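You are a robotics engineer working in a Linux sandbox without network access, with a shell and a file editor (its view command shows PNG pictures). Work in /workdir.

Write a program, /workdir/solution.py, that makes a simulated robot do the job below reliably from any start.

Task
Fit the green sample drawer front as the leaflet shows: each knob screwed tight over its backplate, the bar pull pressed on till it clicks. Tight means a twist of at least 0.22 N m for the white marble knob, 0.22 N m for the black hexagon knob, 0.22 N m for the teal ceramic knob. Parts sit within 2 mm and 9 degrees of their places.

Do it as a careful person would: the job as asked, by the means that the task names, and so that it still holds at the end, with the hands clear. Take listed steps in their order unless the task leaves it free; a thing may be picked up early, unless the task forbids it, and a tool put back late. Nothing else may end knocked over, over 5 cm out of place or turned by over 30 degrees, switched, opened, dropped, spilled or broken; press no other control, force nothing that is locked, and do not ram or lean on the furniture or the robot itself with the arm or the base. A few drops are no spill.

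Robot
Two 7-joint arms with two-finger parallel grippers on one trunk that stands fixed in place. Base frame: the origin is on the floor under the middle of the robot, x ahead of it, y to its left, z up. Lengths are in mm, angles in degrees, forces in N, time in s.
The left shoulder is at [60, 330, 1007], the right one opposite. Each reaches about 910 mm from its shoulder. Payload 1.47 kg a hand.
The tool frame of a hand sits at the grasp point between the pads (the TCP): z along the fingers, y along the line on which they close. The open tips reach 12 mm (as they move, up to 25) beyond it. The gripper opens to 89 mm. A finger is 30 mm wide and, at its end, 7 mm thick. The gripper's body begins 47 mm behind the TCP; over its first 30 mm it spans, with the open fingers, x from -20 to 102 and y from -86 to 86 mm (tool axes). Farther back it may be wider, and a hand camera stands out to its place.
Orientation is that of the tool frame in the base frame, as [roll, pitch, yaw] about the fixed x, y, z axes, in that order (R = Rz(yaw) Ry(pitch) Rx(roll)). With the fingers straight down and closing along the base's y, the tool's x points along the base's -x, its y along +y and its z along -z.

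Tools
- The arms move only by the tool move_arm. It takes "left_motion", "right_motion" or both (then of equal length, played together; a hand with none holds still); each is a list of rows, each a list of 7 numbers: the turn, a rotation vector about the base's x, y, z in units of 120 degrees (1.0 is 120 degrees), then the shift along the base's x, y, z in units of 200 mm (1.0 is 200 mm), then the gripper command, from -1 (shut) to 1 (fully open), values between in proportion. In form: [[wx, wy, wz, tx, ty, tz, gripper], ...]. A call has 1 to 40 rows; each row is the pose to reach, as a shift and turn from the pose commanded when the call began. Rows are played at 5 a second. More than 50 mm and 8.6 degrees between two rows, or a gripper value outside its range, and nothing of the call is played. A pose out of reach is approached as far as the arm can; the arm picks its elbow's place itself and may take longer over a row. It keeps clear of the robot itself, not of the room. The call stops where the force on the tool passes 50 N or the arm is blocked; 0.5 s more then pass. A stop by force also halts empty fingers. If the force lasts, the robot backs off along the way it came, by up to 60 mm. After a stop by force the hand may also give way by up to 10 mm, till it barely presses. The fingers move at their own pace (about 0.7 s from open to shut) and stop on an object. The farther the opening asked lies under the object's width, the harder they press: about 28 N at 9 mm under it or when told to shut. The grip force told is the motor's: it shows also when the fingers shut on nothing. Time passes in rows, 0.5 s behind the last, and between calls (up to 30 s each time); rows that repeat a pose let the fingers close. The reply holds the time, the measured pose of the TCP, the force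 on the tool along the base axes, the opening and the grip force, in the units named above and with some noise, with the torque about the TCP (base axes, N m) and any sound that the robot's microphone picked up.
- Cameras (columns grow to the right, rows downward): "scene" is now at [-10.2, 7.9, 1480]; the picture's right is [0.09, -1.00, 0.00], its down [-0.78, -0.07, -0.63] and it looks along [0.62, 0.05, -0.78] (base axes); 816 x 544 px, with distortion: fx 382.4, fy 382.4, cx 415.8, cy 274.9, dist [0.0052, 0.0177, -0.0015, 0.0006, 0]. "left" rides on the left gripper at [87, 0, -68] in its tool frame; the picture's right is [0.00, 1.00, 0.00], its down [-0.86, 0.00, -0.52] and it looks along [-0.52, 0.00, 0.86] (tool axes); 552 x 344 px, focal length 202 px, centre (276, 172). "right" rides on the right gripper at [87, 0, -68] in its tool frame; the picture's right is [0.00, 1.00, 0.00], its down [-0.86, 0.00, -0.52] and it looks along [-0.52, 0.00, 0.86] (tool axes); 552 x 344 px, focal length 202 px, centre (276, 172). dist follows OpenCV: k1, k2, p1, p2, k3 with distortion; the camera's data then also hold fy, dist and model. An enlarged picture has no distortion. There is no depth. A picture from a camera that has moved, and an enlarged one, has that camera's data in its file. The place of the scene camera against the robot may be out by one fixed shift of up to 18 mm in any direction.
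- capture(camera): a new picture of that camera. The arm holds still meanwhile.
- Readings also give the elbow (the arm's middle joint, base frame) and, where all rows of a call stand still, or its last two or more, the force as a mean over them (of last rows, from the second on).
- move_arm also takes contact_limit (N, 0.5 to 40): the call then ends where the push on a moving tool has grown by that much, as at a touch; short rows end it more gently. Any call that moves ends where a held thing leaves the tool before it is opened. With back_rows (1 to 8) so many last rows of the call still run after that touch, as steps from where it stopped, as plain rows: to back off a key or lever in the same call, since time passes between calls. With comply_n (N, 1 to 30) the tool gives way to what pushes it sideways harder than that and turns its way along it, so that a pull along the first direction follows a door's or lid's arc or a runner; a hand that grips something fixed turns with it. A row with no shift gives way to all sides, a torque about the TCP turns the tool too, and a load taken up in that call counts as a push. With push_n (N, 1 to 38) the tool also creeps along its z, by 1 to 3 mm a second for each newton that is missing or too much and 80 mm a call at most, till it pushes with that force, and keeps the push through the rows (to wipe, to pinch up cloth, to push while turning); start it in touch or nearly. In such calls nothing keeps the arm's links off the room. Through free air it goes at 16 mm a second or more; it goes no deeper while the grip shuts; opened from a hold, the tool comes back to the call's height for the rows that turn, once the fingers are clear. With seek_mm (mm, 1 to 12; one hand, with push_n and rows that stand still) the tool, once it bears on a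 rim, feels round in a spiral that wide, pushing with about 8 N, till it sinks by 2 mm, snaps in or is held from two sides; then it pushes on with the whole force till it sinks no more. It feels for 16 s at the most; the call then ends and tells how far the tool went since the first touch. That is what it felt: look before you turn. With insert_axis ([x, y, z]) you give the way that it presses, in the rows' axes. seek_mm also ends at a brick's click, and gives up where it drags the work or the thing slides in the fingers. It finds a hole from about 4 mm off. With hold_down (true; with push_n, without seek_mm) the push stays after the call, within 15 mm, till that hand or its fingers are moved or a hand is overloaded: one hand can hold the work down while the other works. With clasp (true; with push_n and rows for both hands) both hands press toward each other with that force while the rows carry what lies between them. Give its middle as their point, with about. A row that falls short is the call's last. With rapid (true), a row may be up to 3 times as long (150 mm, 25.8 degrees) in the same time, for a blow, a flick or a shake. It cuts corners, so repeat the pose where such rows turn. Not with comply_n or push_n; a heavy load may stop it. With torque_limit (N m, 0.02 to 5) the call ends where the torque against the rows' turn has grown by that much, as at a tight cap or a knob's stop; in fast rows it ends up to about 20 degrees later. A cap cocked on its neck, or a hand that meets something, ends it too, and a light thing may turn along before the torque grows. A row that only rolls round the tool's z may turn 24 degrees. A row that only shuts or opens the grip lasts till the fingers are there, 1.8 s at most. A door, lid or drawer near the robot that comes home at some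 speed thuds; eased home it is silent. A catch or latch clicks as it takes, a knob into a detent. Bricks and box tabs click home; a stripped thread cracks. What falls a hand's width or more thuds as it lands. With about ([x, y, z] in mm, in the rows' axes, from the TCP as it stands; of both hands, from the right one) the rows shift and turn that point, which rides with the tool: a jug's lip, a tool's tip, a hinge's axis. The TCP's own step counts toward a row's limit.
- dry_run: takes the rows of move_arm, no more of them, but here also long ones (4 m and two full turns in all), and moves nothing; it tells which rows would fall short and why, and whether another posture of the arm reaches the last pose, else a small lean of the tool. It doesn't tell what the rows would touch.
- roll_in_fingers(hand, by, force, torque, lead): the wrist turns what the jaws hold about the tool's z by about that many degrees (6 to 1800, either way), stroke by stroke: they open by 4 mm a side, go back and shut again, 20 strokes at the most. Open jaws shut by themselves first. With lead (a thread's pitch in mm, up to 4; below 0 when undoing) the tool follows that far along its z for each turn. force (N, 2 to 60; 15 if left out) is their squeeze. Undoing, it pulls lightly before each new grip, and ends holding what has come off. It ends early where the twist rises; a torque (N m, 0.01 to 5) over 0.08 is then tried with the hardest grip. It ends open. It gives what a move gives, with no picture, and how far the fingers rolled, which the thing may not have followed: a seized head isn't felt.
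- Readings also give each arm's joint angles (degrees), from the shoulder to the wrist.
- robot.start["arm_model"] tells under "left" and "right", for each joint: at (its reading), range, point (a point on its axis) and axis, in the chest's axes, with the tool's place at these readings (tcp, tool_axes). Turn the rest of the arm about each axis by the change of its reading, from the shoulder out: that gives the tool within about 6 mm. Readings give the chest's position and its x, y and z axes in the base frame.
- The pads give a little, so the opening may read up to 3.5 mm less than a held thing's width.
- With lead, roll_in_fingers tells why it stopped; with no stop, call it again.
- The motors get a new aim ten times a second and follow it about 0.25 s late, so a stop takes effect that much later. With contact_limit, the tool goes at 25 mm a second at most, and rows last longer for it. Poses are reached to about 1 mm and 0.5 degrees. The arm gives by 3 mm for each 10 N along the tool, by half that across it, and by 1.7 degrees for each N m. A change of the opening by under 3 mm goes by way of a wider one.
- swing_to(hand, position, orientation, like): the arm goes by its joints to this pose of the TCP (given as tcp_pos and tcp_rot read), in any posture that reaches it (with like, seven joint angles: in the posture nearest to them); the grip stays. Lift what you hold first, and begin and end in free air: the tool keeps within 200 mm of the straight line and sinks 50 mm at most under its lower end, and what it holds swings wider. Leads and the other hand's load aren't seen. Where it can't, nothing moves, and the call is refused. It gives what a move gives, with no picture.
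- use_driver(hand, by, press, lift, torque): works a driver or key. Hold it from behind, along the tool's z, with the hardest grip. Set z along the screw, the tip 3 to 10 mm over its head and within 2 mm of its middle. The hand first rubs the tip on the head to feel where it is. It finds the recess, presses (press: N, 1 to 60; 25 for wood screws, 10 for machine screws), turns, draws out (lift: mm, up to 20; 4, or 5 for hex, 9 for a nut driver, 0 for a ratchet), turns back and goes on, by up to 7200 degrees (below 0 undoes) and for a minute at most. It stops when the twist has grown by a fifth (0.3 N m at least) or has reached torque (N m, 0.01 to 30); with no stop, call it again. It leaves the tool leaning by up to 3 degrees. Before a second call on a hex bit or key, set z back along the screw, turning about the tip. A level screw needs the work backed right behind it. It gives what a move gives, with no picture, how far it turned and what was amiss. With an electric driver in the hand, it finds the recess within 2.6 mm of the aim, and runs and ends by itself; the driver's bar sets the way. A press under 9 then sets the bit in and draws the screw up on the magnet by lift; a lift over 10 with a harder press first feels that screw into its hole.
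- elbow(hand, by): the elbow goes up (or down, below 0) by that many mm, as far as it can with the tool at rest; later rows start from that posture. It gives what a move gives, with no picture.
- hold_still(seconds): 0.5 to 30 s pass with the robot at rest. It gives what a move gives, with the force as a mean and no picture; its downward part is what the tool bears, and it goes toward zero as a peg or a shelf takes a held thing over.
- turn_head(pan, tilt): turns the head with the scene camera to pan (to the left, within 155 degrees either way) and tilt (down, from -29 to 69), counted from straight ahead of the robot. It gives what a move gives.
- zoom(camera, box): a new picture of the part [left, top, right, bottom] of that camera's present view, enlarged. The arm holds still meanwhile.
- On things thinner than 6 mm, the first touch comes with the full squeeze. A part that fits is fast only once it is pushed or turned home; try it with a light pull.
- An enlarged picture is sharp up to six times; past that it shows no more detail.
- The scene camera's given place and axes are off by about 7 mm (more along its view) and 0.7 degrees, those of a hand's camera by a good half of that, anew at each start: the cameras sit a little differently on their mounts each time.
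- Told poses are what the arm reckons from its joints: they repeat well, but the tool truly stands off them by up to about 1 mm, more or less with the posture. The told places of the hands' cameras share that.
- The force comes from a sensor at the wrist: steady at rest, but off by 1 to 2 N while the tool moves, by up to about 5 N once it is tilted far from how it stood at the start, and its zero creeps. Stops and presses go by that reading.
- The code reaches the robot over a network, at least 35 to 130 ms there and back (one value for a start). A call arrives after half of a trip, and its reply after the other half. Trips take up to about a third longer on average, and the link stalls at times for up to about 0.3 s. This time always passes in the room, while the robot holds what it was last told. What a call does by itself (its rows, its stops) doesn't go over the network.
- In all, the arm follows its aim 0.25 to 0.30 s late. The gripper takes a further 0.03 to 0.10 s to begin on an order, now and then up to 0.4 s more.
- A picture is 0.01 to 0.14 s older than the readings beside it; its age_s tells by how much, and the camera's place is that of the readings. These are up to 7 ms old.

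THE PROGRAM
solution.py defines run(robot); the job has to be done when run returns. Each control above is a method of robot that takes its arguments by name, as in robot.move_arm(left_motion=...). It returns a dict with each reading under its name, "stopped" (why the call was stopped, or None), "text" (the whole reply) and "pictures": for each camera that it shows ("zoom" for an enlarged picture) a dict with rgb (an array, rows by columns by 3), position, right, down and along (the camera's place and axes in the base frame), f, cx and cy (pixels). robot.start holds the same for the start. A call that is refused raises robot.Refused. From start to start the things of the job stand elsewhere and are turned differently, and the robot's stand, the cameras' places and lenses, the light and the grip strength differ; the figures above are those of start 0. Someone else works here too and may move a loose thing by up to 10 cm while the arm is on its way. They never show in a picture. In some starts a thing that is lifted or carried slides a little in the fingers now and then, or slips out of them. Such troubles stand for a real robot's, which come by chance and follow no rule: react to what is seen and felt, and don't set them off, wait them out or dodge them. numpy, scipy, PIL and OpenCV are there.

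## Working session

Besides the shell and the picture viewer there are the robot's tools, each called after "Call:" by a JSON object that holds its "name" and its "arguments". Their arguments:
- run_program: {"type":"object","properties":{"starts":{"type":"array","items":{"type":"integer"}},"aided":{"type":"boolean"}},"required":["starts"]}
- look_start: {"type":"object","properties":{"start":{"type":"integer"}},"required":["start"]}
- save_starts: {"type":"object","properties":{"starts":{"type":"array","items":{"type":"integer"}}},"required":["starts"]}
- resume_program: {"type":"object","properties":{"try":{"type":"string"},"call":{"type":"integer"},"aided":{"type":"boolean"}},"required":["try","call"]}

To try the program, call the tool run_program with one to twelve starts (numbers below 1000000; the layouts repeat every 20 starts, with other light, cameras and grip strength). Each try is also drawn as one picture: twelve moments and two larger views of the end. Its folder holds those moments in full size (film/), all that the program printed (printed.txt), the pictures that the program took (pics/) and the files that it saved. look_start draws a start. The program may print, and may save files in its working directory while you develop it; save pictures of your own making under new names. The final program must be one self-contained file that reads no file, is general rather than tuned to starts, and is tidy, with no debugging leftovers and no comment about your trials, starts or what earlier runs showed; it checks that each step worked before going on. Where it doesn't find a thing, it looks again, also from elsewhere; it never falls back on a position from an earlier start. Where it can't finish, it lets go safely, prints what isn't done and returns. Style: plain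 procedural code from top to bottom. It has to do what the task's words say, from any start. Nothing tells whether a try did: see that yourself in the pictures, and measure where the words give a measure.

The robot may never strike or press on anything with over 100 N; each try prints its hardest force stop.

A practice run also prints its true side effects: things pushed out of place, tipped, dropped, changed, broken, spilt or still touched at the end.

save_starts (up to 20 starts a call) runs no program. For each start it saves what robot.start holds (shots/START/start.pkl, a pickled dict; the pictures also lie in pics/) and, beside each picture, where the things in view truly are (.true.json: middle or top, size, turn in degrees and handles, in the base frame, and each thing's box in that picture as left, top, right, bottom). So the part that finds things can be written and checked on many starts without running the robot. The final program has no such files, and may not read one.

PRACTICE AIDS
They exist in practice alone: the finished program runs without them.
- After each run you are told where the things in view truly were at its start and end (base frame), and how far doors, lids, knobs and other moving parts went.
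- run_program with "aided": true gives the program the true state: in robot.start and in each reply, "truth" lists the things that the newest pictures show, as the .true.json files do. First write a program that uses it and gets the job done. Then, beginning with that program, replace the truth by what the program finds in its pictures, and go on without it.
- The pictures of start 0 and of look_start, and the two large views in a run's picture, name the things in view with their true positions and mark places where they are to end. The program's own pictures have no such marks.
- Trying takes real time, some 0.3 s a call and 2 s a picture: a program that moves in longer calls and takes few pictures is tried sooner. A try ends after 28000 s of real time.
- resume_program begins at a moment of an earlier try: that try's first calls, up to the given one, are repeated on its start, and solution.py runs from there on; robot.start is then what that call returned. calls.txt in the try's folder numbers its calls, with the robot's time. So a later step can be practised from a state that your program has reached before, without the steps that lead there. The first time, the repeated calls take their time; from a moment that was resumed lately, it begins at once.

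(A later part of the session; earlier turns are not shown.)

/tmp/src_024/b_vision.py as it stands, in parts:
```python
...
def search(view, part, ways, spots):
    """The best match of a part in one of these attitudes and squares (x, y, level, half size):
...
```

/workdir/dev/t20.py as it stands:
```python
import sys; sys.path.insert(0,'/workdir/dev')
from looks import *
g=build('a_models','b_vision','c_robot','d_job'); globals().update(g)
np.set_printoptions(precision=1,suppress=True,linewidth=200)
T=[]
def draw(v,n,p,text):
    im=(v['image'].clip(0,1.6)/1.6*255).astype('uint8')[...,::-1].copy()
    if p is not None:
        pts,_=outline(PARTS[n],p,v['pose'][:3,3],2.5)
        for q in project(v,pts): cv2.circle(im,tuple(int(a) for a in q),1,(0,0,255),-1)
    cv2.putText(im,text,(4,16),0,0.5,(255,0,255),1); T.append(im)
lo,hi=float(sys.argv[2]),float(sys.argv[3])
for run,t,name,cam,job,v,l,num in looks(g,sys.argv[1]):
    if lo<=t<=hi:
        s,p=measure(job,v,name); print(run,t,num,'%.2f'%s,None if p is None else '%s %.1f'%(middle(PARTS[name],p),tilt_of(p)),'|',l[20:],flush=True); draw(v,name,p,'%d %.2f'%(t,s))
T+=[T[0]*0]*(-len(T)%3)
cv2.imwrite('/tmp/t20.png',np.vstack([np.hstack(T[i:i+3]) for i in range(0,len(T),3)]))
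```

```bash
cd /workdir && grep -v "follow\|^ *$\|push_n': 5}\|   roll" runs/024_start38/printed.txt | cut -c1-165
```

```text
[  49  1.2] calibrate_hand left [616.   49.1 763.8] yaw 0.03 mount [ 5.2 -3.3  0.1]
[  96  1.4] calibrate_hand right [615.3  49.5 763. ] yaw -0.07 mount [3.1 0.8 6.9]
[ 103 15.2] survey 0.84 lf [826. -11.] -20 rack True rou [659 302 754] t0 | ste [664 447 754] t0 | cop [660 374 754] t1 | whi [ 650 -286  739] t0 | bla [ 765 -333  7
[ 124  0.5] look_at round  left 0.95 [660.2 302.2 754.2] err [ 0.2 -0.8 -0.8] tilt 0.1/0 yaw -0.3
[ 124  0.7] make_plan left goal=seat lean 0 w 52 cost 0.5 place [649.3 164.1 787. ] yaw -45 tilt 0
[ 133  0.0] close_on True left w 52 open 52.0 miss [0.2 0.7 0.1]
   ! move_arm stopped in row 4 (left hand): the held thing left the tool; the commanded pose is now the measured one None {}
[ 136  0.1] travel FAILED left at [657.2 264.2 810.9] for [649.  164.3 810.1] open 0.0
[ 136  0.1] insert False foot 22.3 open 0.0
[ 139  0.0] set_down left
[ 139  0.0] put_down False [657.5 263.9 787.6]
[ 144  5.5] survey 0.84 lf [826. -11.] -20 rack True rou [673 280 744] t1 | ste [664 447 754] t0 | cop [660 374 754] t0 | whi [ 650 -286  739] t0 | bla [ 765 -333  7
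[ 156  0.5] look_at round  left 0.89 [670.9 280.7 749.3] err [-0.1 -0.3 -0.9] tilt 23.0/23 yaw 39.0
[ 156  0.6] make_plan left goal=seat lean 0 w 52 cost 6.6 place [649.3 164.1 787.8] yaw -15 tilt 0
[ 167  0.0] close_on True left w 52 open 52.0 miss [0.4 0.6 0. ]
[ 172  0.0] look_in_hand None 0.91 [ -0.1   0.  -24. ] err [ 0.1  0.1 -0.6] tilt 0.6/1 yaw 37.7
[ 180  0.0] look_in_hand None 0.91 [ -0.4   0.  -24.1] err [ 0.4  0.1 -0.7] tilt 0.5/0 yaw 38.3
   ! move_arm  None {'push_n': 8, 'seek_mm': 4}
[ 204  0.0] look_in_hand None 0.91 [ -1.2  -0.  -23. ] err [ 0.7  0.  -0.6] tilt 8.0/8 yaw 40.2
   ! move_arm  None {'push_n': 8, 'seek_mm': 4}
[ 229  0.3] insert False foot 20.4 open 52.0
[ 233  0.0] look_in_hand None 0.89 [ -1.9  -0.  -23.4] err [ 0.3  0.4 -0.9] tilt 9.9/10 yaw 40.0
[ 238  0.1] put_down True [590.8 189.7 766. ]
[ 242  0.3] look_at round  left 0.90 [590.6 189.5 763. ] err [ 0.6 -0.5 -1. ] tilt 0.2/0 yaw -0.8
[ 242  0.5] make_plan left goal=seat lean 0 w 52 cost 0.4 place [649.6 163.  786.7] yaw -0 tilt 0
[ 250  0.0] close_on True left w 52 open 52.0 miss [0.2 0.1 0.8]
[ 253  0.0] look_in_hand None 0.96 [ -0.6  -0.  -23.5] err [ 0.4 -0.1 -0.3] tilt 0.3/0 yaw -0.9
[ 262  0.0] look_in_hand None 0.96 [  0.5  -0.  -23.4] err [ 0.1 -0.8 -0.4] tilt 0.3/0 yaw -0.2
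   ! move_arm  None {'push_n': 8, 'seek_mm': 4}
[ 286  0.2] insert True foot -0.1 open 52.0
[ 291  0.1] in_seat round  True 0.96 off [ 0.   0.7 -0.1] tilt 0.2 yaw -0.5; err [ 0.8 -0.9 -0.8] tilt 0.2/0 yaw -0.5
Fitted: round brass backplate
[ 294  0.9] look_at steppe left 0.90 [664.4 447.  754.4] err [ 0.4  0.  -0.6] tilt 0.2/0 yaw 0.1
[ 294  0.1] make_plan left goal=seat lean 0 w 40 cost 0.2 place [649.8  49.5 788. ] yaw 0 tilt 0
[ 302  0.0] close_on True left w 40 open 40.0 miss [ 0.1 -0.1  0.3]
[ 309  0.1] look_in_hand None 0.93 [ -0.1  -0.  -24.7] err [-0.   0.3 -0.4] tilt 0.4/0 yaw 0.3
[ 317  0.2] insert True foot -0.1 open 40.0
[ 322  0.3] in_seat steppe True 0.93 off [-0.4 -0.5 -0.3] tilt 0.3 yaw 0.2; err [ 0.6 -0.7 -0.5] tilt 0.3/0 yaw 0.3
Fitted: stepped nickel backplate
[ 326  0.3] look_at copper left 0.95 [660.4 374.4 753.9] err [ 0.4 -0.6 -1.2] tilt 0.3/0 yaw -0.0
[ 326  0.2] make_plan left goal=seat lean 0 w 50 cost 3.2 place [650.  -65.2 787.3] yaw 0 tilt 0
[ 333  0.0] close_on True left w 50 open 50.0 miss [-0.7 -0.1  0.5]
   ! move_arm stopped in row 3 (left hand): the held thing left the tool; the commanded pose is now the measured one None {}
[ 335  0.1] travel FAILED left at [659.9 354.8 809.2] for [649.3 -65.2 810.8] open 0.0
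[ 335  0.1] insert False foot 20.6 open 0.0
[ 338  0.0] set_down left
[ 338  0.0] put_down False [660.6 354.8 785.2]
[ 344  4.3] survey 0.84 lf [826. -11.] -20 rack True cop [660 371 754] t0 | whi [ 649 -286  739] t0 | bla [ 765 -333  739] t0 | tea [ 715 -248  739] t0 | bar [ 484 -
[ 355  0.4] look_at copper left 0.96 [660.3 371.2 754. ] err [ 0.3 -0.8 -1.1] tilt 0.1/0 yaw 0.2
[ 355  0.2] make_plan left goal=seat lean 0 w 50 cost 3.2 place [650.  -65.2 787.3] yaw 0 tilt 0
[ 362  0.0] close_on True left w 50 open 50.0 miss [ 0.  -0.4 -1.1]
[ 372  0.0] look_in_hand None 0.97 [  0.   -0.  -21.9] err [-0.1  0.4 -0.7] tilt 0.7/1 yaw -0.2
[ 379  0.0] look_in_hand None 0.97 [  0.   -0.  -21.5] err [ 0.   0.2 -0.9] tilt 0.2/0 yaw 0.3
[ 386  0.3] insert True foot 1.8 open 50.0
[ 392  0.2] in_seat copper True 0.88 off [ 0.1 -0.4 -0.3] tilt 0.2 yaw -0.1; err [ 0.9 -0.7 -1. ] tilt 0.2/0 yaw -0.1
Fitted: copper octagon backplate
[ 407  0.4] look_at white  right 0.85 [ 650.  -285.9  739. ] err [ 0. -1. -1.] tilt 0.1/0 yaw 0.0
[ 407  2.1] make_plan right goal=spot lean 0 w 34 cost 0.9 place [570.3  49.6 800.5] yaw 40 tilt 0
[ 416  0.0] close_on True right w 34 open 33.6 miss [-0.3  0.6  0.5]
[ 424  0.0] look_in_hand None 0.94 [ -1.8   0.  -38. ] err [-0.5 -0.4 -1.4] tilt 0.3/0 yaw 0.0
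[ 430  0.1] put_down True [570.1  49.6 762.8]
[ 441  0.5] look_at white  left 0.96 [572.   49.1 764. ] err [ 1.  -0.9 -0. ] tilt 0.1/0 yaw 0.0
[ 441  0.9] make_plan left goal=seat lean 0 w 34 cost 0.1 place [649.7 164.7 805.8] yaw -19 tilt 0
[ 451  0.0] close_on True left w 34 open 33.6 miss [-0.1  0.3 -0.2]
[ 455  0.1] in_seat round  True 0.59 off [0.  1.1 0.1] tilt 0.3 yaw -0.5; err [ 0.8 -0.8 -0.5] tilt 0.3/0 yaw -0.5
[ 455  0.0] look_in_hand None 0.82 [ -0.6   0.  -37.4] err [ 0.4  0.2 -0.1] tilt 1.2/0 yaw 0.0
[ 461  0.1] in_seat round  True 0.56 off [ 0.1  1.  -0.2] tilt 0.1 yaw -0.8; err [ 0.9 -0.7 -0.5] tilt 0.1/0 yaw -0.8
[ 461  0.0] look_in_hand None 0.90 [ -0.9   0.1 -36.8] err [ 0.5 -0.1 -0.4] tilt 0.5/1 yaw 0.0
[ 467  0.4] insert True foot 11.5 open 33.6
[ 650  0.0] in_seat white  True 0.79 off [-0.   0.1  1.3] tilt 0.6 yaw 0.0; err [ 0.7 -1.2  0.6] tilt 0.6/0 yaw 0.0
Fitted: white marble knob
[ 663  0.4] look_at black  right 0.91 [ 764.2 -332.   738.5] err [-0.7  0.  -1.5] tilt 0.2/0 yaw 0.4
[ 663  0.6] make_plan right goal=seat lean 0 w 32 cost 4.8 place [648.7  49.5 805.6] yaw -4 tilt 0
[ 672  0.0] close_on True right w 32 open 32.0 miss [-0.5 -0.4  0.4]
[ 682  0.2] in_seat steppe True 0.63 off [ 0.  -0.5 -0.4] tilt 0.3 yaw 0.2; err [-0.3 -0.9 -1.7] tilt 0.3/0 yaw 0.1
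[ 682  0.0] look_in_hand None 0.85 [  0.6   0.1 -39.5] err [ 0.1  0.3 -1.6] tilt 0.3/1 yaw 0.6
[ 688  0.3] insert True foot 9.1 open 32.0
[ 859  0.1] in_seat black  True 0.98 off [-0.1 -0.3  0. ] tilt 0.1 yaw -1.7; err [-0.  -1.  -1.1] tilt 0.1/0 yaw 0.2
Fitted: black hexagon knob
[ 864  0.5] look_at teal c right 0.90 [ 714.5 -246.9  736. ] err [-1.5 -0.  -4. ] tilt 0.4/0 yaw 0.0
[ 864  1.2] make_plan right goal=seat lean 0 w 34.5 cost 0.5 place [648.9 -66.7 805.3] yaw 11 tilt 0
[ 875  0.0] close_on False right w 34.5 open 52.0 miss [-0.3 -0.7 -0.1]
[ 877  0.1] take False
[ 883  3.1] survey 0.85 lf [826. -11.] -20 rack True tea [ 804 -283  739] t0 | bar [ 484 -255  740] t1
[ 892  0.7] look_at teal c right 0.99 [ 803.6 -281.9  738.4] err [-0.4 -0.9 -1.6] tilt 0.0/0 yaw 0.0
[ 892  2.2] make_plan NONE
   ! move_arm  None {'push_n': 5, 'contact_limit': 14}
[ 912  0.4] drag_clear [240]
[ 921  0.0] swing_home right
[ 921  2.9] survey 0.84 lf [826. -11.] -20 rack True tea [ 807 -285  739] t0 | bar [ 484 -255  740] t1
[ 932  0.7] look_at teal c right 0.99 [ 806.8 -283.9  738.4] err [-0.2 -0.9 -1.6] tilt 0.1/0 yaw 0.0
[ 932  2.1] make_plan NONE
   ! move_arm  None {'push_n': 5, 'contact_limit': 14}
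[ 952  0.3] drag_clear [240, 180]
[ 959  0.0] swing_home right
[ 959  2.7] survey 0.84 lf [826. -11.] -20 rack True tea [ 807 -285  739] t0 | bar [ 484 -255  740] t1
[ 968  0.6] look_at teal c right 0.99 [ 807.3 -284.   738.6] err [ 0.3 -1.  -1.4] tilt 0.0/0 yaw 0.0
[ 968  1.2] make_plan right goal=spot lean 15 w 34.5 cost 8.4 place [593.2 -67.9 799.9] yaw 40 tilt 15
[ 977  0.0] travel FAILED right at [ 763.9 -286.   943.4] for [ 804.5 -286.8  805.1] open 52.8
[ 978  0.1] take False
[ 983  2.3] survey 0.84 lf [826. -11.] -20 rack True tea [ 807 -285  739] t0 | bar [ 484 -255  740] t1
[ 993  0.5] look_at teal c right 0.99 [ 807.2 -284.   738.5] err [ 0.2 -1.  -1.5] tilt 0.0/0 yaw 0.0
[ 993  1.2] make_plan right goal=spot lean -40 w 34.5 cost 18.3 place [579.  -79.8 793. ] yaw 40 tilt 40
[1005  0.0] close_on True right w 34.5 open 34.8 miss [ 0.2 -0.3 -0.4]
   ! move_arm stopped in row 3 (right hand): the held thing left the tool; the commanded pose is now the measured one None {}
[1008  0.0] travel FAILED right at [ 786.9 -282.5  854.2] for [579.  -79.8 805. ] open 0.0
[1011  0.0] set_down right
[1011  0.0] put_down False [ 794.5 -269.8  824.7]
[1016  7.8] survey 0.84 lf [826. -11.] -20 rack True tea [ 745 -243  772] t180 | bar [ 484 -255  740] t1
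[1031  0.5] look_at teal c right 0.81 [ 745.6 -242.2  771.9] err [ 0.6 -0.1 -1.1] tilt 179.6/180 yaw 0.0
[1031  2.1] make_plan right goal=hand lean 170 w 22 cost 17.0 place [490.   0. 844.] yaw 0 tilt 85
[1042  0.0] close_on True right w 22 open 20.4 miss [-0.1 -0.2  0.9]
[1053  0.1] look_in_hand None 0.41 [  0.9   0.  -18.3] err [-0.7  0.7 -0.2] tilt 95.1/95 yaw 0.0
[1071  0.0] close_on True left w 34.5 open 34.0 miss [0.5 0.1 0.2]
[1096  0.1] look_in_hand None 0.89 [  1.   -0.  -47.8] err [ 1.3 -0.7  0.8] tilt 0.4/1 yaw 0.0
[1102  0.1] put_down True [590.  -50.6 764.5]
[1102  0.6] hand_over True
[1111  0.0] swing_home left
[1117  0.6] look_at teal c right 0.93 [588.8 -50.5 763.6] err [-0.2 -0.5 -0.4] tilt 0.1/0 yaw 0.0
[1117  1.1] make_plan right goal=seat lean 0 w 34.5 cost 0.1 place [648.9 -66.7 805.3] yaw 26 tilt 0
[1126  0.0] close_on True right w 34.5 open 34.4 miss [-0.1  0.3  0.2]
[1130  0.1] in_seat copper None 0.41 off [1.1 0.9 0.4] tilt 0.2 yaw -0.0; err [ 0.9  0.3 -1. ] tilt 0.2/0 yaw -0.1
[1130  0.1] look_in_hand None 0.45 [  0.    0.  -37.6] err [-0.   0.6 11.6] tilt 0.1/0 yaw 0.0
[1136  0.1] in_seat copper None 0.41 off [0.9 1.1 0.3] tilt 0.2 yaw -0.1; err [ 0.9  0.3 -1. ] tilt 0.2/0 yaw -0.1
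[1136  0.1] look_in_hand None 0.46 [  0.    0.  -37.6] err [ 0.1  0.7 11.6] tilt 0.2/0 yaw 0.0
   ! move_arm stopped in row 5 (right hand): it sank and bears again, or is held from two sides; the commanded pose is now the measured one None {'push_n': 8, 'seek_
[1147  0.1] in_seat copper None 0.41 off [2.5 0.7 0.4] tilt 0.2 yaw 0.1; err [ 1.9  0.3 -1. ] tilt 0.2/0 yaw -0.1
[1147  0.1] look_in_hand None 0.47 [  0.    0.  -37.6] err [-0.5  0.7  9.6] tilt 1.0/0 yaw 0.0
   ! move_arm  None {'push_n': 8, 'seek_mm': 4}
[1170  0.8] insert False foot 24.6 open 32.4
[1172  0.1] look_in_hand None 0.55 [  3.4   0.  -35.2] err [ 0.9  2.  13.7] tilt 9.3/25 yaw 0.0
[1178  0.1] put_down True [594.  -68.  780.9]
[1182  0.5] look_at teal c right 0.95 [600.4 -64.4 763.3] err [ 0.5 -0.4 -0.7] tilt 0.3/0 yaw 0.0
[1182  1.1] make_plan right goal=seat lean 0 w 34.5 cost 0.1 place [647.4 -66.5 805.1] yaw 26 tilt 0
[1191  0.0] close_on True right w 34.5 open 34.8 miss [-0.1 -0.1  0.2]
[1194  0.1] in_seat copper True 0.58 off [-0.2 -0.5 -0.4] tilt 0.1 yaw 0.0; err [-0.2 -1.  -1.9] tilt 0.1/0 yaw -0.1
[1194  0.0] look_in_hand None 0.85 [  0.5  -0.1 -38. ] err [-0.5 -0.1 -0.8] tilt 0.2/0 yaw 0.0
[1199  0.2] insert True foot 11.2 open 34.8
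[1370  0.0] in_seat teal c True 0.75 off [ 0.2 -0.3  0.5] tilt 0.2 yaw 0.0; err [ 0.2 -0.5 -0.7] tilt 0.2/0 yaw 0.0
Fitted: teal ceramic knob
[1374  0.9] look_at bar pu right 0.93 [ 485.3 -255.7  738.8] err [ 0.4 -0.7 -1.2] tilt 0.3/0 yaw -0.0
[1374  0.2] make_plan right goal=seat lean 0 w 14 cost 2.5 place [566.2  48.9 809. ] yaw 90 tilt 0
[1385  0.0] close_on True right w 14 open 14.0 miss [-0.1 -0.6 -0. ]
[1393  0.0] look_in_hand None 0.77 [  0.3   0.  -46.3] err [-0.6  0.1 -1.6] tilt 0.8/1 yaw -0.1
   ! move_arm stopped in row 11 (right hand): the force on the tool changed by as much as was asked; the commanded pose now lies on the row's li snap {'contact_limit
[1400  0.1] insert True foot -0.2 open 14.0
   ! move_arm  None {'push_n': 15}
[1410  0.0] press_home True
[1411  0.3] in_seat bar pu True 0.90 off [-0.8 -0.8 -0.4] tilt 0.6 yaw -0.1; err [-0.1 -0.4 -1.6] tilt 0.6/0 yaw -0.1
Fitted: bar pull
END 7 1418.5
```

```bash
cd /workdir && cat > dev/ins.py <<'EOF'
"""one line for each insertion attempt"""
import re,glob,sys,numpy as np
np.set_printoptions(precision=1,suppress=True,linewidth=200)
tot=bad=0
for d in sorted(glob.glob('runs/'+sys.argv[1])):
    cur=[];fol=None
    for l in open(d+'/detail.txt'):
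        if ' look_at ' in l: name=l.split('look_at ')[1][:6]; cur=[]
        if l.startswith('   follow') and 'err [' in l: fol=np.array(re.findall(r'\[([-\d. ]+)\]',l)[1].split(),float)
        if ' look_in_hand ' in l:
            v=[np.array(a.split(),float) for a in re.findall(r'\[([-\d. ]+)\]',l[12:])]
            if len(v)>1 and fol is not None: cur.append('| aim err %s z %.1f yaw %s'%(fol-v[1][:2],v[1][2],l.split()[-1]))
        if l.startswith('      .') and ("'contact_limit': 6" in l or "'push_n': 5}" in l or 'seek_mm' in l):
            p=eval(re.search(r'pos (\[.*?\])',l).group(1)); F=eval(re.search(r' F (\[.*?\])',l).group(1))
            cur.append(('SEEK ' if 'seek' in l else '')+'%.1f'%p[2]+(' F%s'%np.array(F) if 'push' in l else ''))
        if ' insert ' in l and cur:
            n=sum(c.startswith('|') for c in cur); tot+=1; bad+=n>1
            if n>1 or len(sys.argv)>2: print(d[5:],l[:6],name,' '.join(cur),'=>',l.split('insert ')[1].strip())
print(tot,bad)
EOF
python3 dev/ins.py '022_*' | cut -c1-330; python3 dev/ins.py '024_*' | cut -c1-330
```

```text
022_start20 [ 224  copper | aim err [0.4 1.2] z -0.8 yaw 0.1 790.1 789.9 F[-2.7  1.   4.5] | aim err [0.  0.1] z -0.6 yaw 0.1 789.4 789.2 F[-4.4  1.5  5. ] SEEK 787.8 F[ 1.6 -0.1  6.2] => True foot 1.3 open 49.9
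022_start20 [ 538  black  | aim err [0.1 0.4] z -0.1 yaw 0.3 816.6 816.4 F[-2.3  0.9  3.7] | aim err [0.5 0.3] z 0.3 yaw -0.3 812.6 812.6 F[-2.   0.7  3.7] => True foot 11.0 open 31.9
022_start21 [ 138  round  | aim err [ 0.4 -0.4] z -0.5 yaw 0.3 790.4 790.3 F[-5.2  1.8  5.6] | aim err [-0.3 -1.5] z -1.1 yaw 0.2 789.7 787.2 F[-3.4  1.5  5.1] => True foot -0.2 open 52.0
022_start22 [ 143  round  | aim err [0.2 0.3] z -0.3 yaw -0.8 789.7 789.6 F[-3.3  1.2  4.7] | aim err [-0.1 -0.5] z 0.0 yaw -0.8 789.3 787.3 F[-2.   0.8  3.4] => True foot 1.1 open 52.1
022_start22 [ 182  steppe | aim err [0.2 1.3] z -0.5 yaw 0.0 790.8 790.8 F[-2.  -0.8  3.9] | aim err [0.1 1.1] z -0.0 yaw 0.0 790.1 788.4 F[-2.7  0.3  4.9] => True foot 0.6 open 40.0
022_start22 [ 262  copper | aim err [-0.2  0.6] z -1.6 yaw -0.1 790.1 790.1 F[-2.9 -2.9  5.3] | aim err [0.1 0.6] z -1.4 yaw 0.4 790.1 790.1 F[-3.  -2.2  4.9] SEEK 787.4 F[ 0.6 -0.6  1. ] => True foot -0.3 open 50.1
022_start23 [ 187  round  | aim err [-0.3 -0.2] z -1.1 yaw -0.2 787.0 787.0 F[-2.2  1.9  4. ] | aim err [-0.9 -0.5] z -0.9 yaw -0.1 787.2 787.1 F[-3.5  0.4  5.1] SEEK 786.5 F[ 3.5 -0.9  4.7] | aim err [-0.7 -0.5] z -1.5 yaw 0.1 787.2 787.1 F[-2.6  0.6  4. ] SEEK 787.3 F[ 4.7 -0.7  5. ] => False foot 20.4 open 52.0
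022_start23 [ 276  round  | aim err [-1.6  0.5] z -0.7 yaw -1.0 789.4 789.2 F[-2.4  0.4  3.8] | aim err [-1.1  0.9] z -1.5 yaw -1.0 789.5 789.2 F[-2.6  0.2  3.6] SEEK 786.4 F[-0.5  3.2  7.9] => True foot 0.4 open 52.0
022_start23 [ 351  copper | aim err [0.4 0.3] z -1.2 yaw -0.7 789.6 789.5 F[-2.5  1.4  4.8] | aim err [ 0.4 -1.2] z -1.5 yaw -0.4 787.2 787.0 F[-1.8  3.2  3.9] => True foot 0.2 open 50.0
022_start23 [ 432  white  | aim err [-0.7 -0.5] z -0.8 yaw 0.0 816.2 817.3 F[-0.6  0.3  5.6] | aim err [-1.1 -0.5] z -0.8 yaw 0.0 812.8 812.8 F[-2.2  0.6  3.7] => True foot 11.2 open 34.0
022_start23 [1204  bar pu | aim err [-0.3  2.3] z -0.2 yaw -0.4 819.4 813.4 F[-1.7 -2.1 -0.3] | aim err [0.1 1.7] z -0.5 yaw -0.0 820.3 820.1 F[-1.7  1.6  3.4] SEEK 808.9 F[ 0.9 -0.8  0.4] => True foot 1.2 open 14.0
022_start24 [ 188  round  | aim err [0.5 0.3] z -0.5 yaw -0.1 788.8 788.9 F[-3.8  0.6  4.8] | aim err [ 0.6 -0.3] z -0.5 yaw -0.2 789.2 789.1 F[-2.5  0.1  2.9] SEEK 789.5 F[-4.1 -2.9  6.7] | aim err [0.  2.3] z -0.6 yaw 1.9 788.6 788.6 F[-2.   0.3  3.4] SEEK 788.5 F[-7.8  6.7  9.3] => False foot 21.5 open 51.7
022_start24 [ 296  copper | aim err [0.5 1.4] z -0.6 yaw 0.2 790.2 790.2 F[-5.   0.3  4.3] | aim err [0.  0.8] z -0.4 yaw 0.1 790.0 788.1 F[-1.5 -0.5  2.3] => True foot 0.7 open 50.0
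022_start24 [ 379  white  | aim err [-0.2  0.5] z 0.3 yaw 0.0 818.1 818.1 F[-2.   0.4  4.5] | aim err [-0.8  0.6] z -0.2 yaw 0.0 816.5 813.5 F[-3.7 -1.   4.6] => True foot 10.8 open 33.6
022_start24 [ 632  black  | aim err [0.5 0.9] z 0.0 yaw -0.2 816.9 816.8 F[-2.2  1.   4.3] | aim err [0.6 1.3] z -0.4 yaw -0.1 817.1 817.1 F[-0.7  0.5  3.8] SEEK 811.6 F[-0.2 -0.3  0.7] => True foot 10.1 open 31.9
022_start25 [ 171  steppe | aim err [0.  0.1] z -0.6 yaw -0.4 791.1 791.0 F[-1.9  1.3  3.5] | aim err [ 0.2 -0.6] z -0.7 yaw 0.1 788.4 788.3 F[-1.  -0.4  4.5] => True foot 0.5 open 40.0
022_start25 [ 209  copper | aim err [-0.3 -0.9] z -0.6 yaw 0.1 788.8 788.7 F[-3.6  1.1  4.4] | aim err [-0.2 -0.8] z -1.4 yaw 0.2 787.8 787.0 F[-2.5  2.4  4. ] => True foot 0.4 open 50.0
022_start25 [ 491  black  | aim err [-0.5 -0.3] z -0.3 yaw -0.4 815.5 815.4 F[-4.7 -2.   5.4] | aim err [0.1 0.9] z -0.7 yaw 0.2 811.6 811.6 F[-1.4 -0.9  3.6] => True foot 10.9 open 32.0
022_start26 [ 185  round  | aim err [0.3 0. ] z -0.7 yaw 0.2 789.7 789.6 F[-2.5  1.2  5.1] | aim err [ 0.9 -0.5] z -0.5 yaw -0.0 789.3 788.9 F[-3.2  0.6  4.7] SEEK 786.7 F[-5.5  5.7  9.3] => True foot 1.3 open 52.2
022_start26 [ 346  white  | aim err [0.6 0.4] z -0.7 yaw 0.0 815.3 815.7 F[-2.1 -0.2  5. ] | aim err [0.2 1.1] z -0.5 yaw 0.0 814.5 811.8 F[-5.   1.4  5.5] => True foot 10.9 open 33.7
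022_start27 [1031  bar pu | aim err [0.  2.3] z -6.4 yaw 0.1 822.1 820.6 F[-1.6 -0.5  3.6] | aim err [0.1 6. ] z -5.7 yaw -0.2 820.2 819.4 F[ 0.2 -0.3  3.8] SEEK 808.7 F[0.  0.2 0.9] => True foot -6.9 open 13.9
022_start28 [ 145  round  | aim err [ 0.2 -2.1] z -0.7 yaw 0.2 789.3 789.2 F[-1.1  3.2  4.6] | aim err [ 1.1 -2.3] z -0.8 yaw 0.1 788.3 788.0 F[-2.3  1.1  3.7] => True foot 1.5 open 52.0
022_start29 [ 616  steppe | aim err [-1.2  4. ] z 1.1 yaw 0.4 804.7 804.7 F[-1.5  1.   4.8] | aim err [-1.5  4.3] z 0.8 yaw -0.1 804.4 804.4 F[-1.4 -0.4  4.1] SEEK 793.7 F[ 0.1 -0.7  0.8] | aim err [-1.   3.6] z 0.4 yaw -0.1 804.8 804.7 F[0.8 0.4 3.8] SEEK 789.1 F[0.1 0.3 0.5] => True foot 1.9 open 40.2
022_start29 [ 686  steppe | aim err [-0.1  3.7] z 0.4 yaw -0.1 794.0 794.0 F[-2.3 -1.8  4.4] | aim err [-0.8  3.3] z 0.5 yaw -0.0 804.9 804.9 F[-1.8  1.   4.9] SEEK 794.0 F[-0.2  0.   0.3] | aim err [-0.9  3.7] z 0.4 yaw 0.0 805.1 805.0 F[-2.2  1.   5.9] SEEK 789.4 F[-0.1  0.5  0.4] => True foot 1.9 open 40.2
022_start29 [ 745  steppe | aim err [-0.6  4.4] z 0.8 yaw -0.4 805.0 805.0 F[0.2 0.6 3.7] | aim err [-0.6  4.4] z 0.6 yaw 0.1 804.8 804.7 F[-2.   1.1  4.5] SEEK 789.3 F[-0.1  1.  -0.1] => True foot 1.8 open 40.2
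022_start29 [ 822  steppe | aim err [-0.8  4.6] z 1.0 yaw -0.4 793.9 793.9 F[-2.1 -1.3  4.5] | aim err [0.  3.6] z 1.0 yaw 0.1 794.1 794.0 F[-2.1 -1.1  4.1] SEEK 789.5 F[ 0.7 -0.5 -0.3] | aim err [-1.   5.2] z 0.9 yaw -0.3 804.6 804.5 F[0.  0.5 3.3] SEEK 789.2 F[ 0.2 -0.2  0.1] => True foot 2.0 open 40.2
022_start29 [ 891  steppe | aim err [-0.6  3.6] z 0.8 yaw -0.3 805.1 805.0 F[-0.3  0.7  3.6] | aim err [-1.1  3.6] z 0.8 yaw -0.3 805.1 805.0 F[0.1 0.2 3.4] SEEK 794.3 F[-0.5  0.4 -0.2] | aim err [-1.   4.1] z 0.4 yaw -0.4 805.1 805.1 F[-2.2  0.9  5.2] SEEK 789.4 F[ 0.1 -0.1 -0.3] => True foot 1.7 open 40.2
022_start29 [ 959  steppe | aim err [-0.2  3.6] z 0.8 yaw -0.2 805.3 805.3 F[0.1 0.5 3.4] | aim err [-1.   4.1] z 1.1 yaw -0.2 805.2 805.2 F[-0.6  0.5  3.7] SEEK 794.3 F[-0.3 -0.1 -0.1] | aim err [-1.1  4.3] z 0.8 yaw -0.2 805.2 805.1 F[-0.1  0.3  3.4] SEEK 789.6 F[0.1 0.2 0.6] => True foot 1.9 open 40.2
022_start29 [1000  black  | aim err [1.5 4.5] z -2.6 yaw 0.5 817.4 817.3 F[-2.3  1.1  4.7] | aim err [-1.   4.2] z 0.6 yaw 0.2 817.3 817.3 F[-2.5  0.8  4.5] SEEK 812.6 F[ 0.4 -0.1  0.3] => True foot 12.7 open 32.0
022_start31 [ 154  round  | aim err [ 0.7 -1.3] z -0.6 yaw -0.7 789.7 789.4 F[-2.9  0.8  4.2] | aim err [ 1.1 -1.4] z -1.0 yaw -0.9 790.7 790.7 F[-2.4  0.7  4.9] SEEK 786.4 F[ 1.  -6.6  4. ] => True foot -0.4 open 51.6
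95 30
024_start32 [ 146  round  | aim err [ 0.1 -0.4] z -0.9 yaw 0.6 789.8 789.5 F[-2.7 -0.2  3.6] | aim err [0.5 0.3] z -1.2 yaw 0.1 787.3 787.1 F[-1.6  0.   4. ] => True foot 0.6 open 52.0
024_start32 [ 232  copper | aim err [ 0.4 -0.2] z -0.8 yaw 0.1 789.3 789.2 F[-2.9  2.   4.7] | aim err [ 0.7 -1.4] z -1.3 yaw 0.1 789.0 788.9 F[-2.6  1.4  4.8] SEEK 786.9 F[-0.3 -1.3  7.7] => True foot 0.6 open 49.9
024_start33 [ 188  round  | aim err [-0.2 -1.2] z -1.1 yaw -0.8 790.2 790.1 F[-1.9  1.   4.2] | aim err [-0.2 -1.1] z -0.8 yaw -0.8 790.4 790.3 F[-1.8  1.1  4.2] SEEK 786.7 F[5.6 3.9 9.2] => True foot -0.5 open 51.5
024_start33 [ 226  steppe | aim err [-0.4 -1. ] z -1.0 yaw 0.3 791.6 791.5 F[-1.6  1.1  4. ] | aim err [-0.4 -0.2] z -0.7 yaw 0.3 788.5 788.4 F[-1.2  1.3  3.8] => True foot -0.2 open 39.9
024_start33 [ 264  copper | aim err [-0.4 -0.1] z -1.0 yaw 0.1 793.3 793.2 F[-1.8  1.7  4.9] | aim err [-0.7  0. ] z -1.4 yaw 0.2 790.3 790.3 F[-0.8  1.4  3.5] => True foot 0.1 open 50.2
024_start34 [ 267  white  | aim err [0.2 0.6] z -0.3 yaw 0.0 816.4 816.3 F[-2.2  0.4  4.9] | aim err [0.5 1.7] z -0.6 yaw 0.0 811.6 811.6 F[-3.8 -0.9  3.6] => True foot 11.1 open 33.6
024_start34 [ 486  black  | aim err [0.  1.3] z -1.4 yaw -0.2 816.3 816.3 F[-0.9 -1.   4.7] | aim err [0.7 1.6] z -0.9 yaw 0.3 816.4 816.4 F[-1.3 -1.2  4.6] SEEK 811.3 F[2.6 1.3 0.6] => True foot 10.0 open 31.9
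024_start34 [ 686  teal c | aim err [-0.5  1.5] z -0.8 yaw 0.0 814.7 814.7 F[-1.3 -0.8  4.9] | aim err [-0.5  0.5] z -0.7 yaw 0.0 810.2 810.2 F[-2.2 -2.4  4.1] => True foot 11.5 open 34.4
024_start35 [ 873  bar pu | aim err [1.5 0. ] z -0.9 yaw 0.5 820.7 820.7 F[-0.4  0.3  3.6] | aim err [ 1.6 -0.7] z -0.6 yaw -0.0 810.3 810.3 F[-0.2  3.1  3.3] => True foot -0.2 open 14.0
024_start36 [ 143  round  | aim err [0.5 0.5] z -1.1 yaw 0.0 788.9 788.6 F[-2.9  0.2  3.5] | aim err [ 0.3 -0.2] z -1.0 yaw -0.1 786.5 786.3 F[-3.3  1.   4.5] => True foot 0.4 open 52.1
024_start36 [ 666  teal c | aim err [-0.9 -0.2] z -0.4 yaw 0.0 814.0 815.9 F[-0.3  0.   3.9] | aim err [0.1 0. ] z -0.8 yaw 0.0 811.4 811.4 F[-1.8 -1.1  3.9] => True foot 11.6 open 34.9
024_start37 [ 160  round  | aim err [ 0.8 -1. ] z -0.3 yaw 0.0 789.7 789.6 F[-2.4  0.9  4.4] | aim err [ 1.5 -0.7] z -0.3 yaw -0.3 790.3 790.0 F[-3.1  0.6  4.3] SEEK 787.5 F[0.6 0.2 0.4] => True foot 1.0 open 52.1
024_start37 [ 277  copper | aim err [ 1.1 -0.6] z -1.0 yaw -0.0 790.9 790.6 F[-2.7 -0.5  4. ] | aim err [ 1.5 -0.5] z -0.7 yaw -0.1 791.3 791.1 F[-3.4 -0.6  5. ] SEEK 787.7 F[1.4 5.  7.4] => True foot 0.0 open 50.0
024_start37 [1002  bar pu | aim err [1.  0.8] z 0.6 yaw -0.2 819.6 819.6 F[-1.7 -0.5  4.5] | aim err [0.8 0.3] z 0.5 yaw 0.3 820.0 820.0 F[-2.  -1.1  4.8] SEEK 809.1 F[ 0.8 -0.2  1.1] => True foot -0.0 open 14.4
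024_start38 [ 229  round  | aim err [ 0.4 -1.2] z -0.6 yaw 37.7 791.6 791.4 F[-2.7  0.9  5.1] | aim err [ 0.  -1.1] z -0.7 yaw 38.3 791.9 791.9 F[-1.6  0.3  4.8] SEEK 790.2 F[0.5 0.5 6.9] | aim err [-0.7 -1. ] z -0.6 yaw 40.2 791.1 791.0 F[-1.9  0.8  3.4] SEEK 790.8 F[-6.5 -4.9  7.6] => False foot 20.4 open 52.0
024_start38 [ 286  round  | aim err [-0.2 -2.7] z -0.3 yaw -0.9 791.4 791.3 F[-2.6  2.7  3.8] | aim err [ 0.2 -1.7] z -0.4 yaw -0.2 791.4 791.4 F[-2.9  0.6  4.8] SEEK 786.8 F[-8.2  1.6 10.8] => True foot -0.1 open 52.0
024_start38 [ 386  copper | aim err [ 0.2 -0.8] z -0.7 yaw -0.2 788.7 788.6 F[-2.4  1.6  4.3] | aim err [ 0.1 -0.7] z -0.9 yaw 0.3 788.2 788.2 F[-2.5  1.6  4.3] => True foot 1.8 open 50.0
024_start38 [ 467  white  | aim err [ 0.  -1.1] z -0.1 yaw 0.0 816.8 816.7 F[-2.1  0.3  4.4] | aim err [ 0.  -0.6] z -0.4 yaw 0.0 815.5 812.0 F[-6.4  2.4  5.6] => True foot 11.5 open 33.6
024_start38 [1170  teal c | aim err [-0.4 -1.2] z 11.6 yaw 0.0 824.2 824.1 F[-1.9 -0.3  4.7] | aim err [-0.4 -1.5] z 11.6 yaw 0.0 824.1 824.1 F[-1.6 -0.9  5.2] SEEK 824.2 F[-2.7  0.1  2.2] | aim err [ 0.9 -1. ] z 9.6 yaw 0.0 824.7 824.7 F[0.4 3.2 4.7] SEEK 824.6 F[10.1  4.4  5.7] => False foot 24.6 open 32.4
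024_start39 [ 150  round  | aim err [1.2 0.3] z -0.7 yaw -1.0 790.3 790.2 F[-1.6  0.8  3.7] | aim err [ 1.1 -1. ] z -1.0 yaw -1.0 788.0 786.6 F[-3.2  1.1  5. ] => True foot 0.5 open 52.1
024_start39 [ 528  black  | aim err [0.  1.1] z -0.8 yaw 0.4 816.7 816.6 F[-1.3  0.6  4.8] | aim err [0.5 0.5] z -0.9 yaw 0.0 812.1 812.1 F[-2.  -0.1  5.1] => True foot 11.0 open 31.9
024_start43 [ 161  round  | aim err [ 0.6 -0.6] z -0.8 yaw 0.8 789.7 789.5 F[-2.6  0.1  3.6] | aim err [ 0.7 -0.3] z -0.3 yaw -0.0 789.6 789.5 F[-2.8  0.5  3.8] SEEK 786.8 F[0.7 1.7 6.5] => True foot 0.2 open 52.0
81 22
```

```bash
cd /workdir && grep "^      \." runs/024_start38/detail.txt | awk '$2>888 && $2<1012' | cut -c8-270; python3 dev/t20.py 024_start38 150 160 | cut -c1-150; cp /tmp/t20.png /tmp/a.png; python3 dev/t20.py 024_start38 890 1035 | cut -c1-150
```

```text
 891.5 move r E[ 294 -333 1192] J[ -1  42   2  91  33  25 -57] {'right_motion': 14} pos [768.0, -302.4, 824.8] rot [-179.5, -30.0, 29.7] F [0.4, 0.4, -0.4] open 88.8  
 892.3 move r E[ 293 -332 1192] J[ -1  42   2  91  33  24 -58] {'right_motion': 1} pos [768.8, -302.6, 825.0] rot [179.7, -30.2, 30.1] F [0.1, 0.5, 0.3] open 88.8  
 899.3 move r E[ 293 -332 1192] J[ -1  42   2  91  33  24 -58] {'right_motion': 3} pos [768.9, -302.5, 825.1] rot [179.7, -30.2, 30.1] F [0.2, 0.5, 0.1] open 0.0  
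 901.0 move r E[ 281 -330 1206] J[  0  38   0  91  31  28 -55] {'right_motion': 1} pos [769.3, -302.7, 862.8] rot [179.7, -30.2, 30.1] F [0.3, 0.3, 0.1] open 0.0  
 902.9 move r E[ 279 -262 1197] J[ 21  40 -17  97  34   6 -21] {'right_motion': 6} pos [787.8, -283.0, 864.9] rot [-179.9, -39.9, -0.1] F [0.5, -0.4, 0.5] open 0.0  
 903.9 move r E[ 305 -270 1165] J[ 16  48  -9  95  36  -2 -24] {'right_motion': 2} pos [788.1, -280.6, 799.2] rot [179.9, -40.1, 0.0] F [-0.6, 0.8, 3.2] open 0.0  
 905.2 move r E[ 305 -270 1166] J[ 16  48  -9  95  36  -2 -24] {'right_motion': 11, 'contact_limit': 3} pos [786.8, -280.8, 798.0] rot [179.9, -39.9, 0.1] F [-0.4, 0.3, 0.3] open 0.0 stopped in row 3 (right hand): the force on the tool changed by as much as was a
 910.1 move r E[ 316 -319 1158] J[  2  49   3  96  33  -7 -31] {'right_motion': 21, 'push_n': 5, 'contact_limit': 14} pos [780.3, -331.6, 771.0] rot [180.0, -40.1, 0.1] F [0.2, 0.6, 0.1] open 0.0  
 912.4 move r E[ 294 -307 1189] J[  6  42  -4  99  33  -1 -28] {'right_motion': 4} pos [780.6, -332.2, 826.5] rot [180.0, -40.1, 0.1] F [0.3, 0.2, 0.0] open 0.0  
 914.8 move r E[ 269 -296 1216] J[ 12  35 -11 100  30   6 -24] {'right_motion': 5} pos [781.2, -332.2, 888.6] rot [180.0, -40.1, 0.1] F [0.1, 0.6, -0.2] open 0.0  
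 918.3 move r E[ -71 -386 1268] J[ 15 -38 -22 122 -13  94  -4] {'right_motion': 13} pos [339.6, -430.1, 1120.6] rot [-179.9, -0.1, 0.1] F [-0.3, 0.7, 0.3] open 0.0  
 919.2 move r E[ -70 -386 1269] J[ 15 -38 -22 122 -13  94  -4] {'right_motion': 1} pos [339.9, -429.8, 1120.1] rot [-179.9, 0.1, 0.1] F [-0.1, 0.5, 0.0] open 0.0  
 920.7 swin r E[ -52 -292 1280] J[-19 -34   0 122   0  92 -20] {'like': [-20, -20, 0, 110, 0, 90, -20], 'position': [340.0, -430.0, 1120.0], 'orientation': [180.0, 0.0, 0.0]} pos [340.1, -430.2, 1119.8] rot [180.0, 0.1, 0.2] F [0.4, 0.6, 0.0] open 0.0  
 925.8 move r E[ -52 -292 1280] J[-19 -34   0 122   0  92 -20] {'right_motion': 3} pos [340.0, -430.2, 1119.8] rot [180.0, 0.0, 0.2] F [0.3, 0.4, 0.3] open 88.8  
 930.1 move r E[ 330 -364 1128] J[ -9  56   9  59   7  59 -67] {'right_motion': 14} pos [779.8, -332.1, 825.1] rot [-179.9, -14.9, 59.6] F [0.1, 0.4, 0.1] open 88.8  
 931.8 move r E[ 329 -364 1131] J[ -9  55   9  61   7  58 -68] {'right_motion': 1} pos [778.8, -332.2, 822.6] rot [179.7, -15.2, 60.2] F [0.3, 0.7, 0.0] open 88.8  
 938.8 move r E[ 329 -364 1131] J[ -9  55   9  61   7  58 -68] {'right_motion': 3} pos [778.7, -332.1, 822.6] rot [179.7, -15.2, 60.2] F [0.2, 0.4, 0.3] open 0.0  
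 940.0 move r E[ 323 -363 1142] J[ -9  53  10  57   7  64 -66] {'right_motion': 2} pos [778.9, -331.1, 870.5] rot [179.9, -15.1, 60.2] F [0.3, 0.6, 0.1] open 0.0  
 943.1 move r E[ 280 -280 1201] J[ 15  39 -12  97  20   5 -10] {'right_motion': 11} pos [791.1, -284.1, 870.5] rot [-179.6, -40.0, -0.3] F [0.4, 0.9, -0.1] open 0.0  
 944.3 move r E[ 307 -282 1167] J[ 12  48  -7  96  20  -2 -11] {'right_motion': 2} pos [791.1, -284.1, 799.5] rot [179.7, -39.8, 0.1] F [0.5, 0.3, -0.3] open 0.0  
 945.5 move r E[ 307 -282 1166] J[ 12  48  -7  96  20  -2 -11] {'right_motion': 11, 'contact_limit': 3} pos [790.9, -284.2, 798.6] rot [179.7, -39.8, 0.1] F [0.4, 0.4, 0.4] open 0.0 stopped in row 3 (right hand): the force on the tool changed by as much as was as
 950.4 move r E[ 305 -290 1171] J[ 10  46  -3 104  20 -10 -12] {'right_motion': 21, 'push_n': 5, 'contact_limit': 14} pos [755.7, -284.3, 769.0] rot [179.7, -39.8, 0.1] F [0.4, 0.5, 0.1] open 0.0  
 951.9 move r E[ 280 -285 1202] J[ 13  39  -7 106  20  -5 -12] {'right_motion': 4} pos [755.5, -284.3, 824.5] rot [179.7, -40.0, 0.1] F [0.6, 0.3, -0.1] open 0.0  
 953.5 move r E[ 251 -280 1230] J[ 18  32 -14 107  19   3 -10] {'right_motion': 5} pos [755.6, -285.4, 888.8] rot [179.7, -40.0, 0.1] F [0.2, -0.4, 0.1] open 0.0  
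 956.9 move r E[ -73 -390 1266] J[ 16 -39 -23 122 -14  94  -3] {'right_motion': 13} pos [339.5, -429.1, 1120.3] rot [-179.7, -0.6, 0.1] F [0.4, -0.2, 0.0] open 0.0  
 957.7 move r E[ -68 -389 1269] J[ 16 -37 -23 121 -14  94  -3] {'right_motion': 1} pos [340.6, -430.2, 1120.3] rot [179.8, 0.5, 0.1] F [-0.1, 0.2, 0.3] open 0.0  
 959.3 swin r E[ -52 -291 1280] J[-19 -34   0 122   0  92 -20] {'like': [-20, -20, 0, 110, 0, 90, -20], 'position': [340.0, -430.0, 1120.0], 'orientation': [180.0, 0.0, 0.0]} pos [340.4, -430.2, 1119.8] rot [179.8, 0.1, 0.2] F [0.6, 0.4, -0.2] open 0.0  
 964.2 move r E[ -53 -292 1280] J[-19 -34   0 122   0  92 -19] {'right_motion': 3} pos [340.2, -430.3, 1120.0] rot [179.8, 0.0, 0.2] F [0.5, 0.2, 0.0] open 88.8  
 967.5 move r E[ 281 -334 1206] J[-3 38  9 86 -9 42 10] {'right_motion': 13} pos [742.7, -284.2, 862.8] rot [-179.6, -14.8, -0.2] F [0.2, 0.8, 0.6] open 88.8  
 968.3 move r E[ 279 -333 1208] J[ -3  38   9  87 -10  41  10] {'right_motion': 1} pos [742.5, -284.7, 862.4] rot [179.9, -15.4, -0.1] F [0.7, 0.2, 0.1] open 88.8  
 972.0 move r E[ 280 -333 1208] J[ -3  38   9  87 -10  41  10] {'right_motion': 3} pos [742.4, -284.8, 862.3] rot [179.9, -15.4, -0.1] F [0.8, 0.4, 0.1] open 52.8  
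 973.3 move r E[ 260 -332 1228] J[-3 32 10 81 -8 52  9] {'right_motion': 3} pos [741.8, -285.3, 948.7] rot [179.9, -15.3, -0.1] F [0.8, 0.5, -0.5] open 52.8  
 975.9 move r E[ 343 -307 1098] J[ 5 62 -1 25 -2 91 56] {'right_motion': 24} pos [765.0, -285.8, 948.8] rot [180.0, -3.7, -51.7] F [0.8, 0.2, -0.3] open 52.8   SHORT [4.8, 62.1, -0.6, 24.9, -2.5, 90.9, 56.1]
 977.0 move r E[ 342 -307 1100] J[ 5 62 -1 27 -2 90 59] {'right_motion': 15} pos [763.9, -286.0, 943.4] rot [179.9, -3.1, -54.7] F [0.7, 0.4, 0.4] open 52.8   SHORT [4.8, 61.7, -1.2, 26.6, -1.6, 90.2, 58.9]
 977.9 move r E[ 343 -307 1096] J[ 5 62 -1 24 -2 92 59] {'right_motion': 4} pos [762.2, -285.7, 949.6] rot [179.9, -3.0, -54.7] F [0.9, -0.5, 0.1] open 52.8   SHORT [4.8, 62.4, -1.2, 24.2, -1.6, 91.9, 58.9]
 978.8 move r E[ 343 -307 1097] J[ 5 62 -1 24 -2 92 59] {'right_motion': 1} pos [762.1, -285.7, 950.5] rot [179.9, -3.1, -54.7] F [0.6, 0.0, 0.0] open 52.8  
 982.3 move r E[ -63 -332 1278] J[ -4 -34 -11 122  -6  92 -13] {'right_motion': 12} pos [339.9, -430.2, 1119.7] rot [-179.9, 0.2, 0.3] F [0.6, 0.4, 0.1] open 52.8  
 983.1 move r E[ -64 -332 1278] J[ -4 -35 -10 122  -6  92 -12] {'right_motion': 1} pos [340.6, -430.1, 1119.9] rot [180.0, -0.2, -0.3] F [0.6, -0.1, -0.1] open 52.8  
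 987.5 move r E[ -64 -332 1278] J[ -4 -35 -10 122  -6  92 -12] {'right_motion': 3} pos [340.6, -430.1, 1119.9] rot [180.0, -0.2, -0.3] F [0.6, 0.0, 0.2] open 88.8  
 991.6 move r E[ 290 -328 1197] J[  1  40  -3  81  13  47 -39] {'right_motion': 13} pos [750.9, -317.6, 862.7] rot [-179.8, -15.0, 30.0] F [0.7, 0.4, -0.2] open 88.8  
 993.3 move r E[ 289 -327 1197] J[  2  40  -3  81  13  47 -39] {'right_motion': 1} pos [750.9, -317.5, 862.9] rot [179.7, -14.7, 30.1] F [0.4, 0.3, 0.0] open 88.8  
 996.6 move r E[ 290 -327 1196] J[  2  40  -3  81  13  47 -39] {'right_motion': 3} pos [750.8, -317.3, 861.5] rot [179.7, -14.7, 30.1] F [0.3, 0.5, 0.0] open 52.8  
 998.8 move r E[ 320 -399 1135] J[-19  55  22  69  28  46 -86] {'right_motion': 7} pos [799.8, -296.4, 839.8] rot [-179.8, -40.3, 60.0] F [0.6, 0.8, 0.0] open 52.8  
 1000.5 move r E[ 326 -400 1120] J[-19  58  22  69  28  43 -88] {'right_motion': 1} pos [800.3, -296.4, 807.0] rot [179.8, -39.9, 60.2] F [0.7, 0.4, -0.1] open 52.8  
 1004.0 move r E[ 334 -402 1099] J[-19  63  22  67  28  41 -90] {'right_motion': 10, 'contact_limit': 5} pos [800.1, -296.9, 767.6] rot [179.8, -39.9, 60.2] F [0.7, 0.4, 0.2] open 52.8  
 1005.4 move r E[ 334 -402 1099] J[-19  62  22  68  28  41 -90] {'right_motion': 3} pos [800.2, -296.9, 768.1] rot [179.8, -40.0, 60.2] F [0.5, 0.7, 1.1] open 34.8  
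 1007.1 move r E[ 316 -399 1141] J[-19  54  22  69  27  46 -85] {'right_motion': 5} pos [799.5, -296.6, 852.6] rot [179.8, -39.9, 60.2] F [0.7, 0.7, -0.1] open 34.4  
 1008.3 move r E[ 308 -397 1158] J[-20  50  23  76  28  42 -85] {'right_motion': 18} pos [786.9, -282.5, 854.2] rot [179.9, -40.2, 59.4] F [0.0, 0.9, -0.2] open 0.0 stopped in row 3 (right hand): the held thing left the tool; the commanded pose is now the measure
 1009.7 move r E[ 307 -397 1159] J[-20  50  23  76  28  42 -85] {'right_motion': 3} pos [787.2, -283.4, 854.6] rot [179.8, -40.1, 59.0] F [0.8, 0.3, 0.3] open 32.0  
 1011.2 move r E[ 296 -393 1178] J[-20  46  23  75  27  47 -81] {'right_motion': 4} pos [787.1, -283.1, 908.8] rot [179.8, -40.0, 59.0] F [0.6, 0.6, -0.4] open 32.0  
024_start38 156.0 112 0.87 [670.9 279.7 751.6] 23.0 | round  left 0.89 [670.9 280.7 749.3] err [-0.1 -0.3 -0.9] tilt 23.0/23 yaw 39.0
024_start38 892.0 402 0.98 [ 803.6 -281.9  754.9] 0.0 | teal c right 0.99 [ 803.6 -281.9  738.4] err [-0.4 -0.9 -1.6] tilt 0.0/0 yaw 0.0
024_start38 932.0 437 0.98 [ 806.8 -283.9  754.9] 0.1 | teal c right 0.99 [ 806.8 -283.9  738.4] err [-0.2 -0.9 -1.6] tilt 0.1/0 yaw 0.0
024_start38 968.0 472 0.98 [ 807.3 -284.   755.1] 0.0 | teal c right 0.99 [ 807.3 -284.   738.6] err [ 0.3 -1.  -1.4] tilt 0.0/0 yaw 0.0
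024_start38 993.0 488 0.98 [ 807.2 -284.   755. ] 0.0 | teal c right 0.99 [ 807.2 -284.   738.5] err [ 0.2 -1.  -1.5] tilt 0.0/0 yaw 0.0
024_start38 1031.0 509 0.70 [ 745.6 -242.1  755.4] 179.6 | teal c right 0.81 [ 745.6 -242.2  771.9] err [ 0.6 -0.1 -1.1] tilt 179.6/180 yaw 0.0
```

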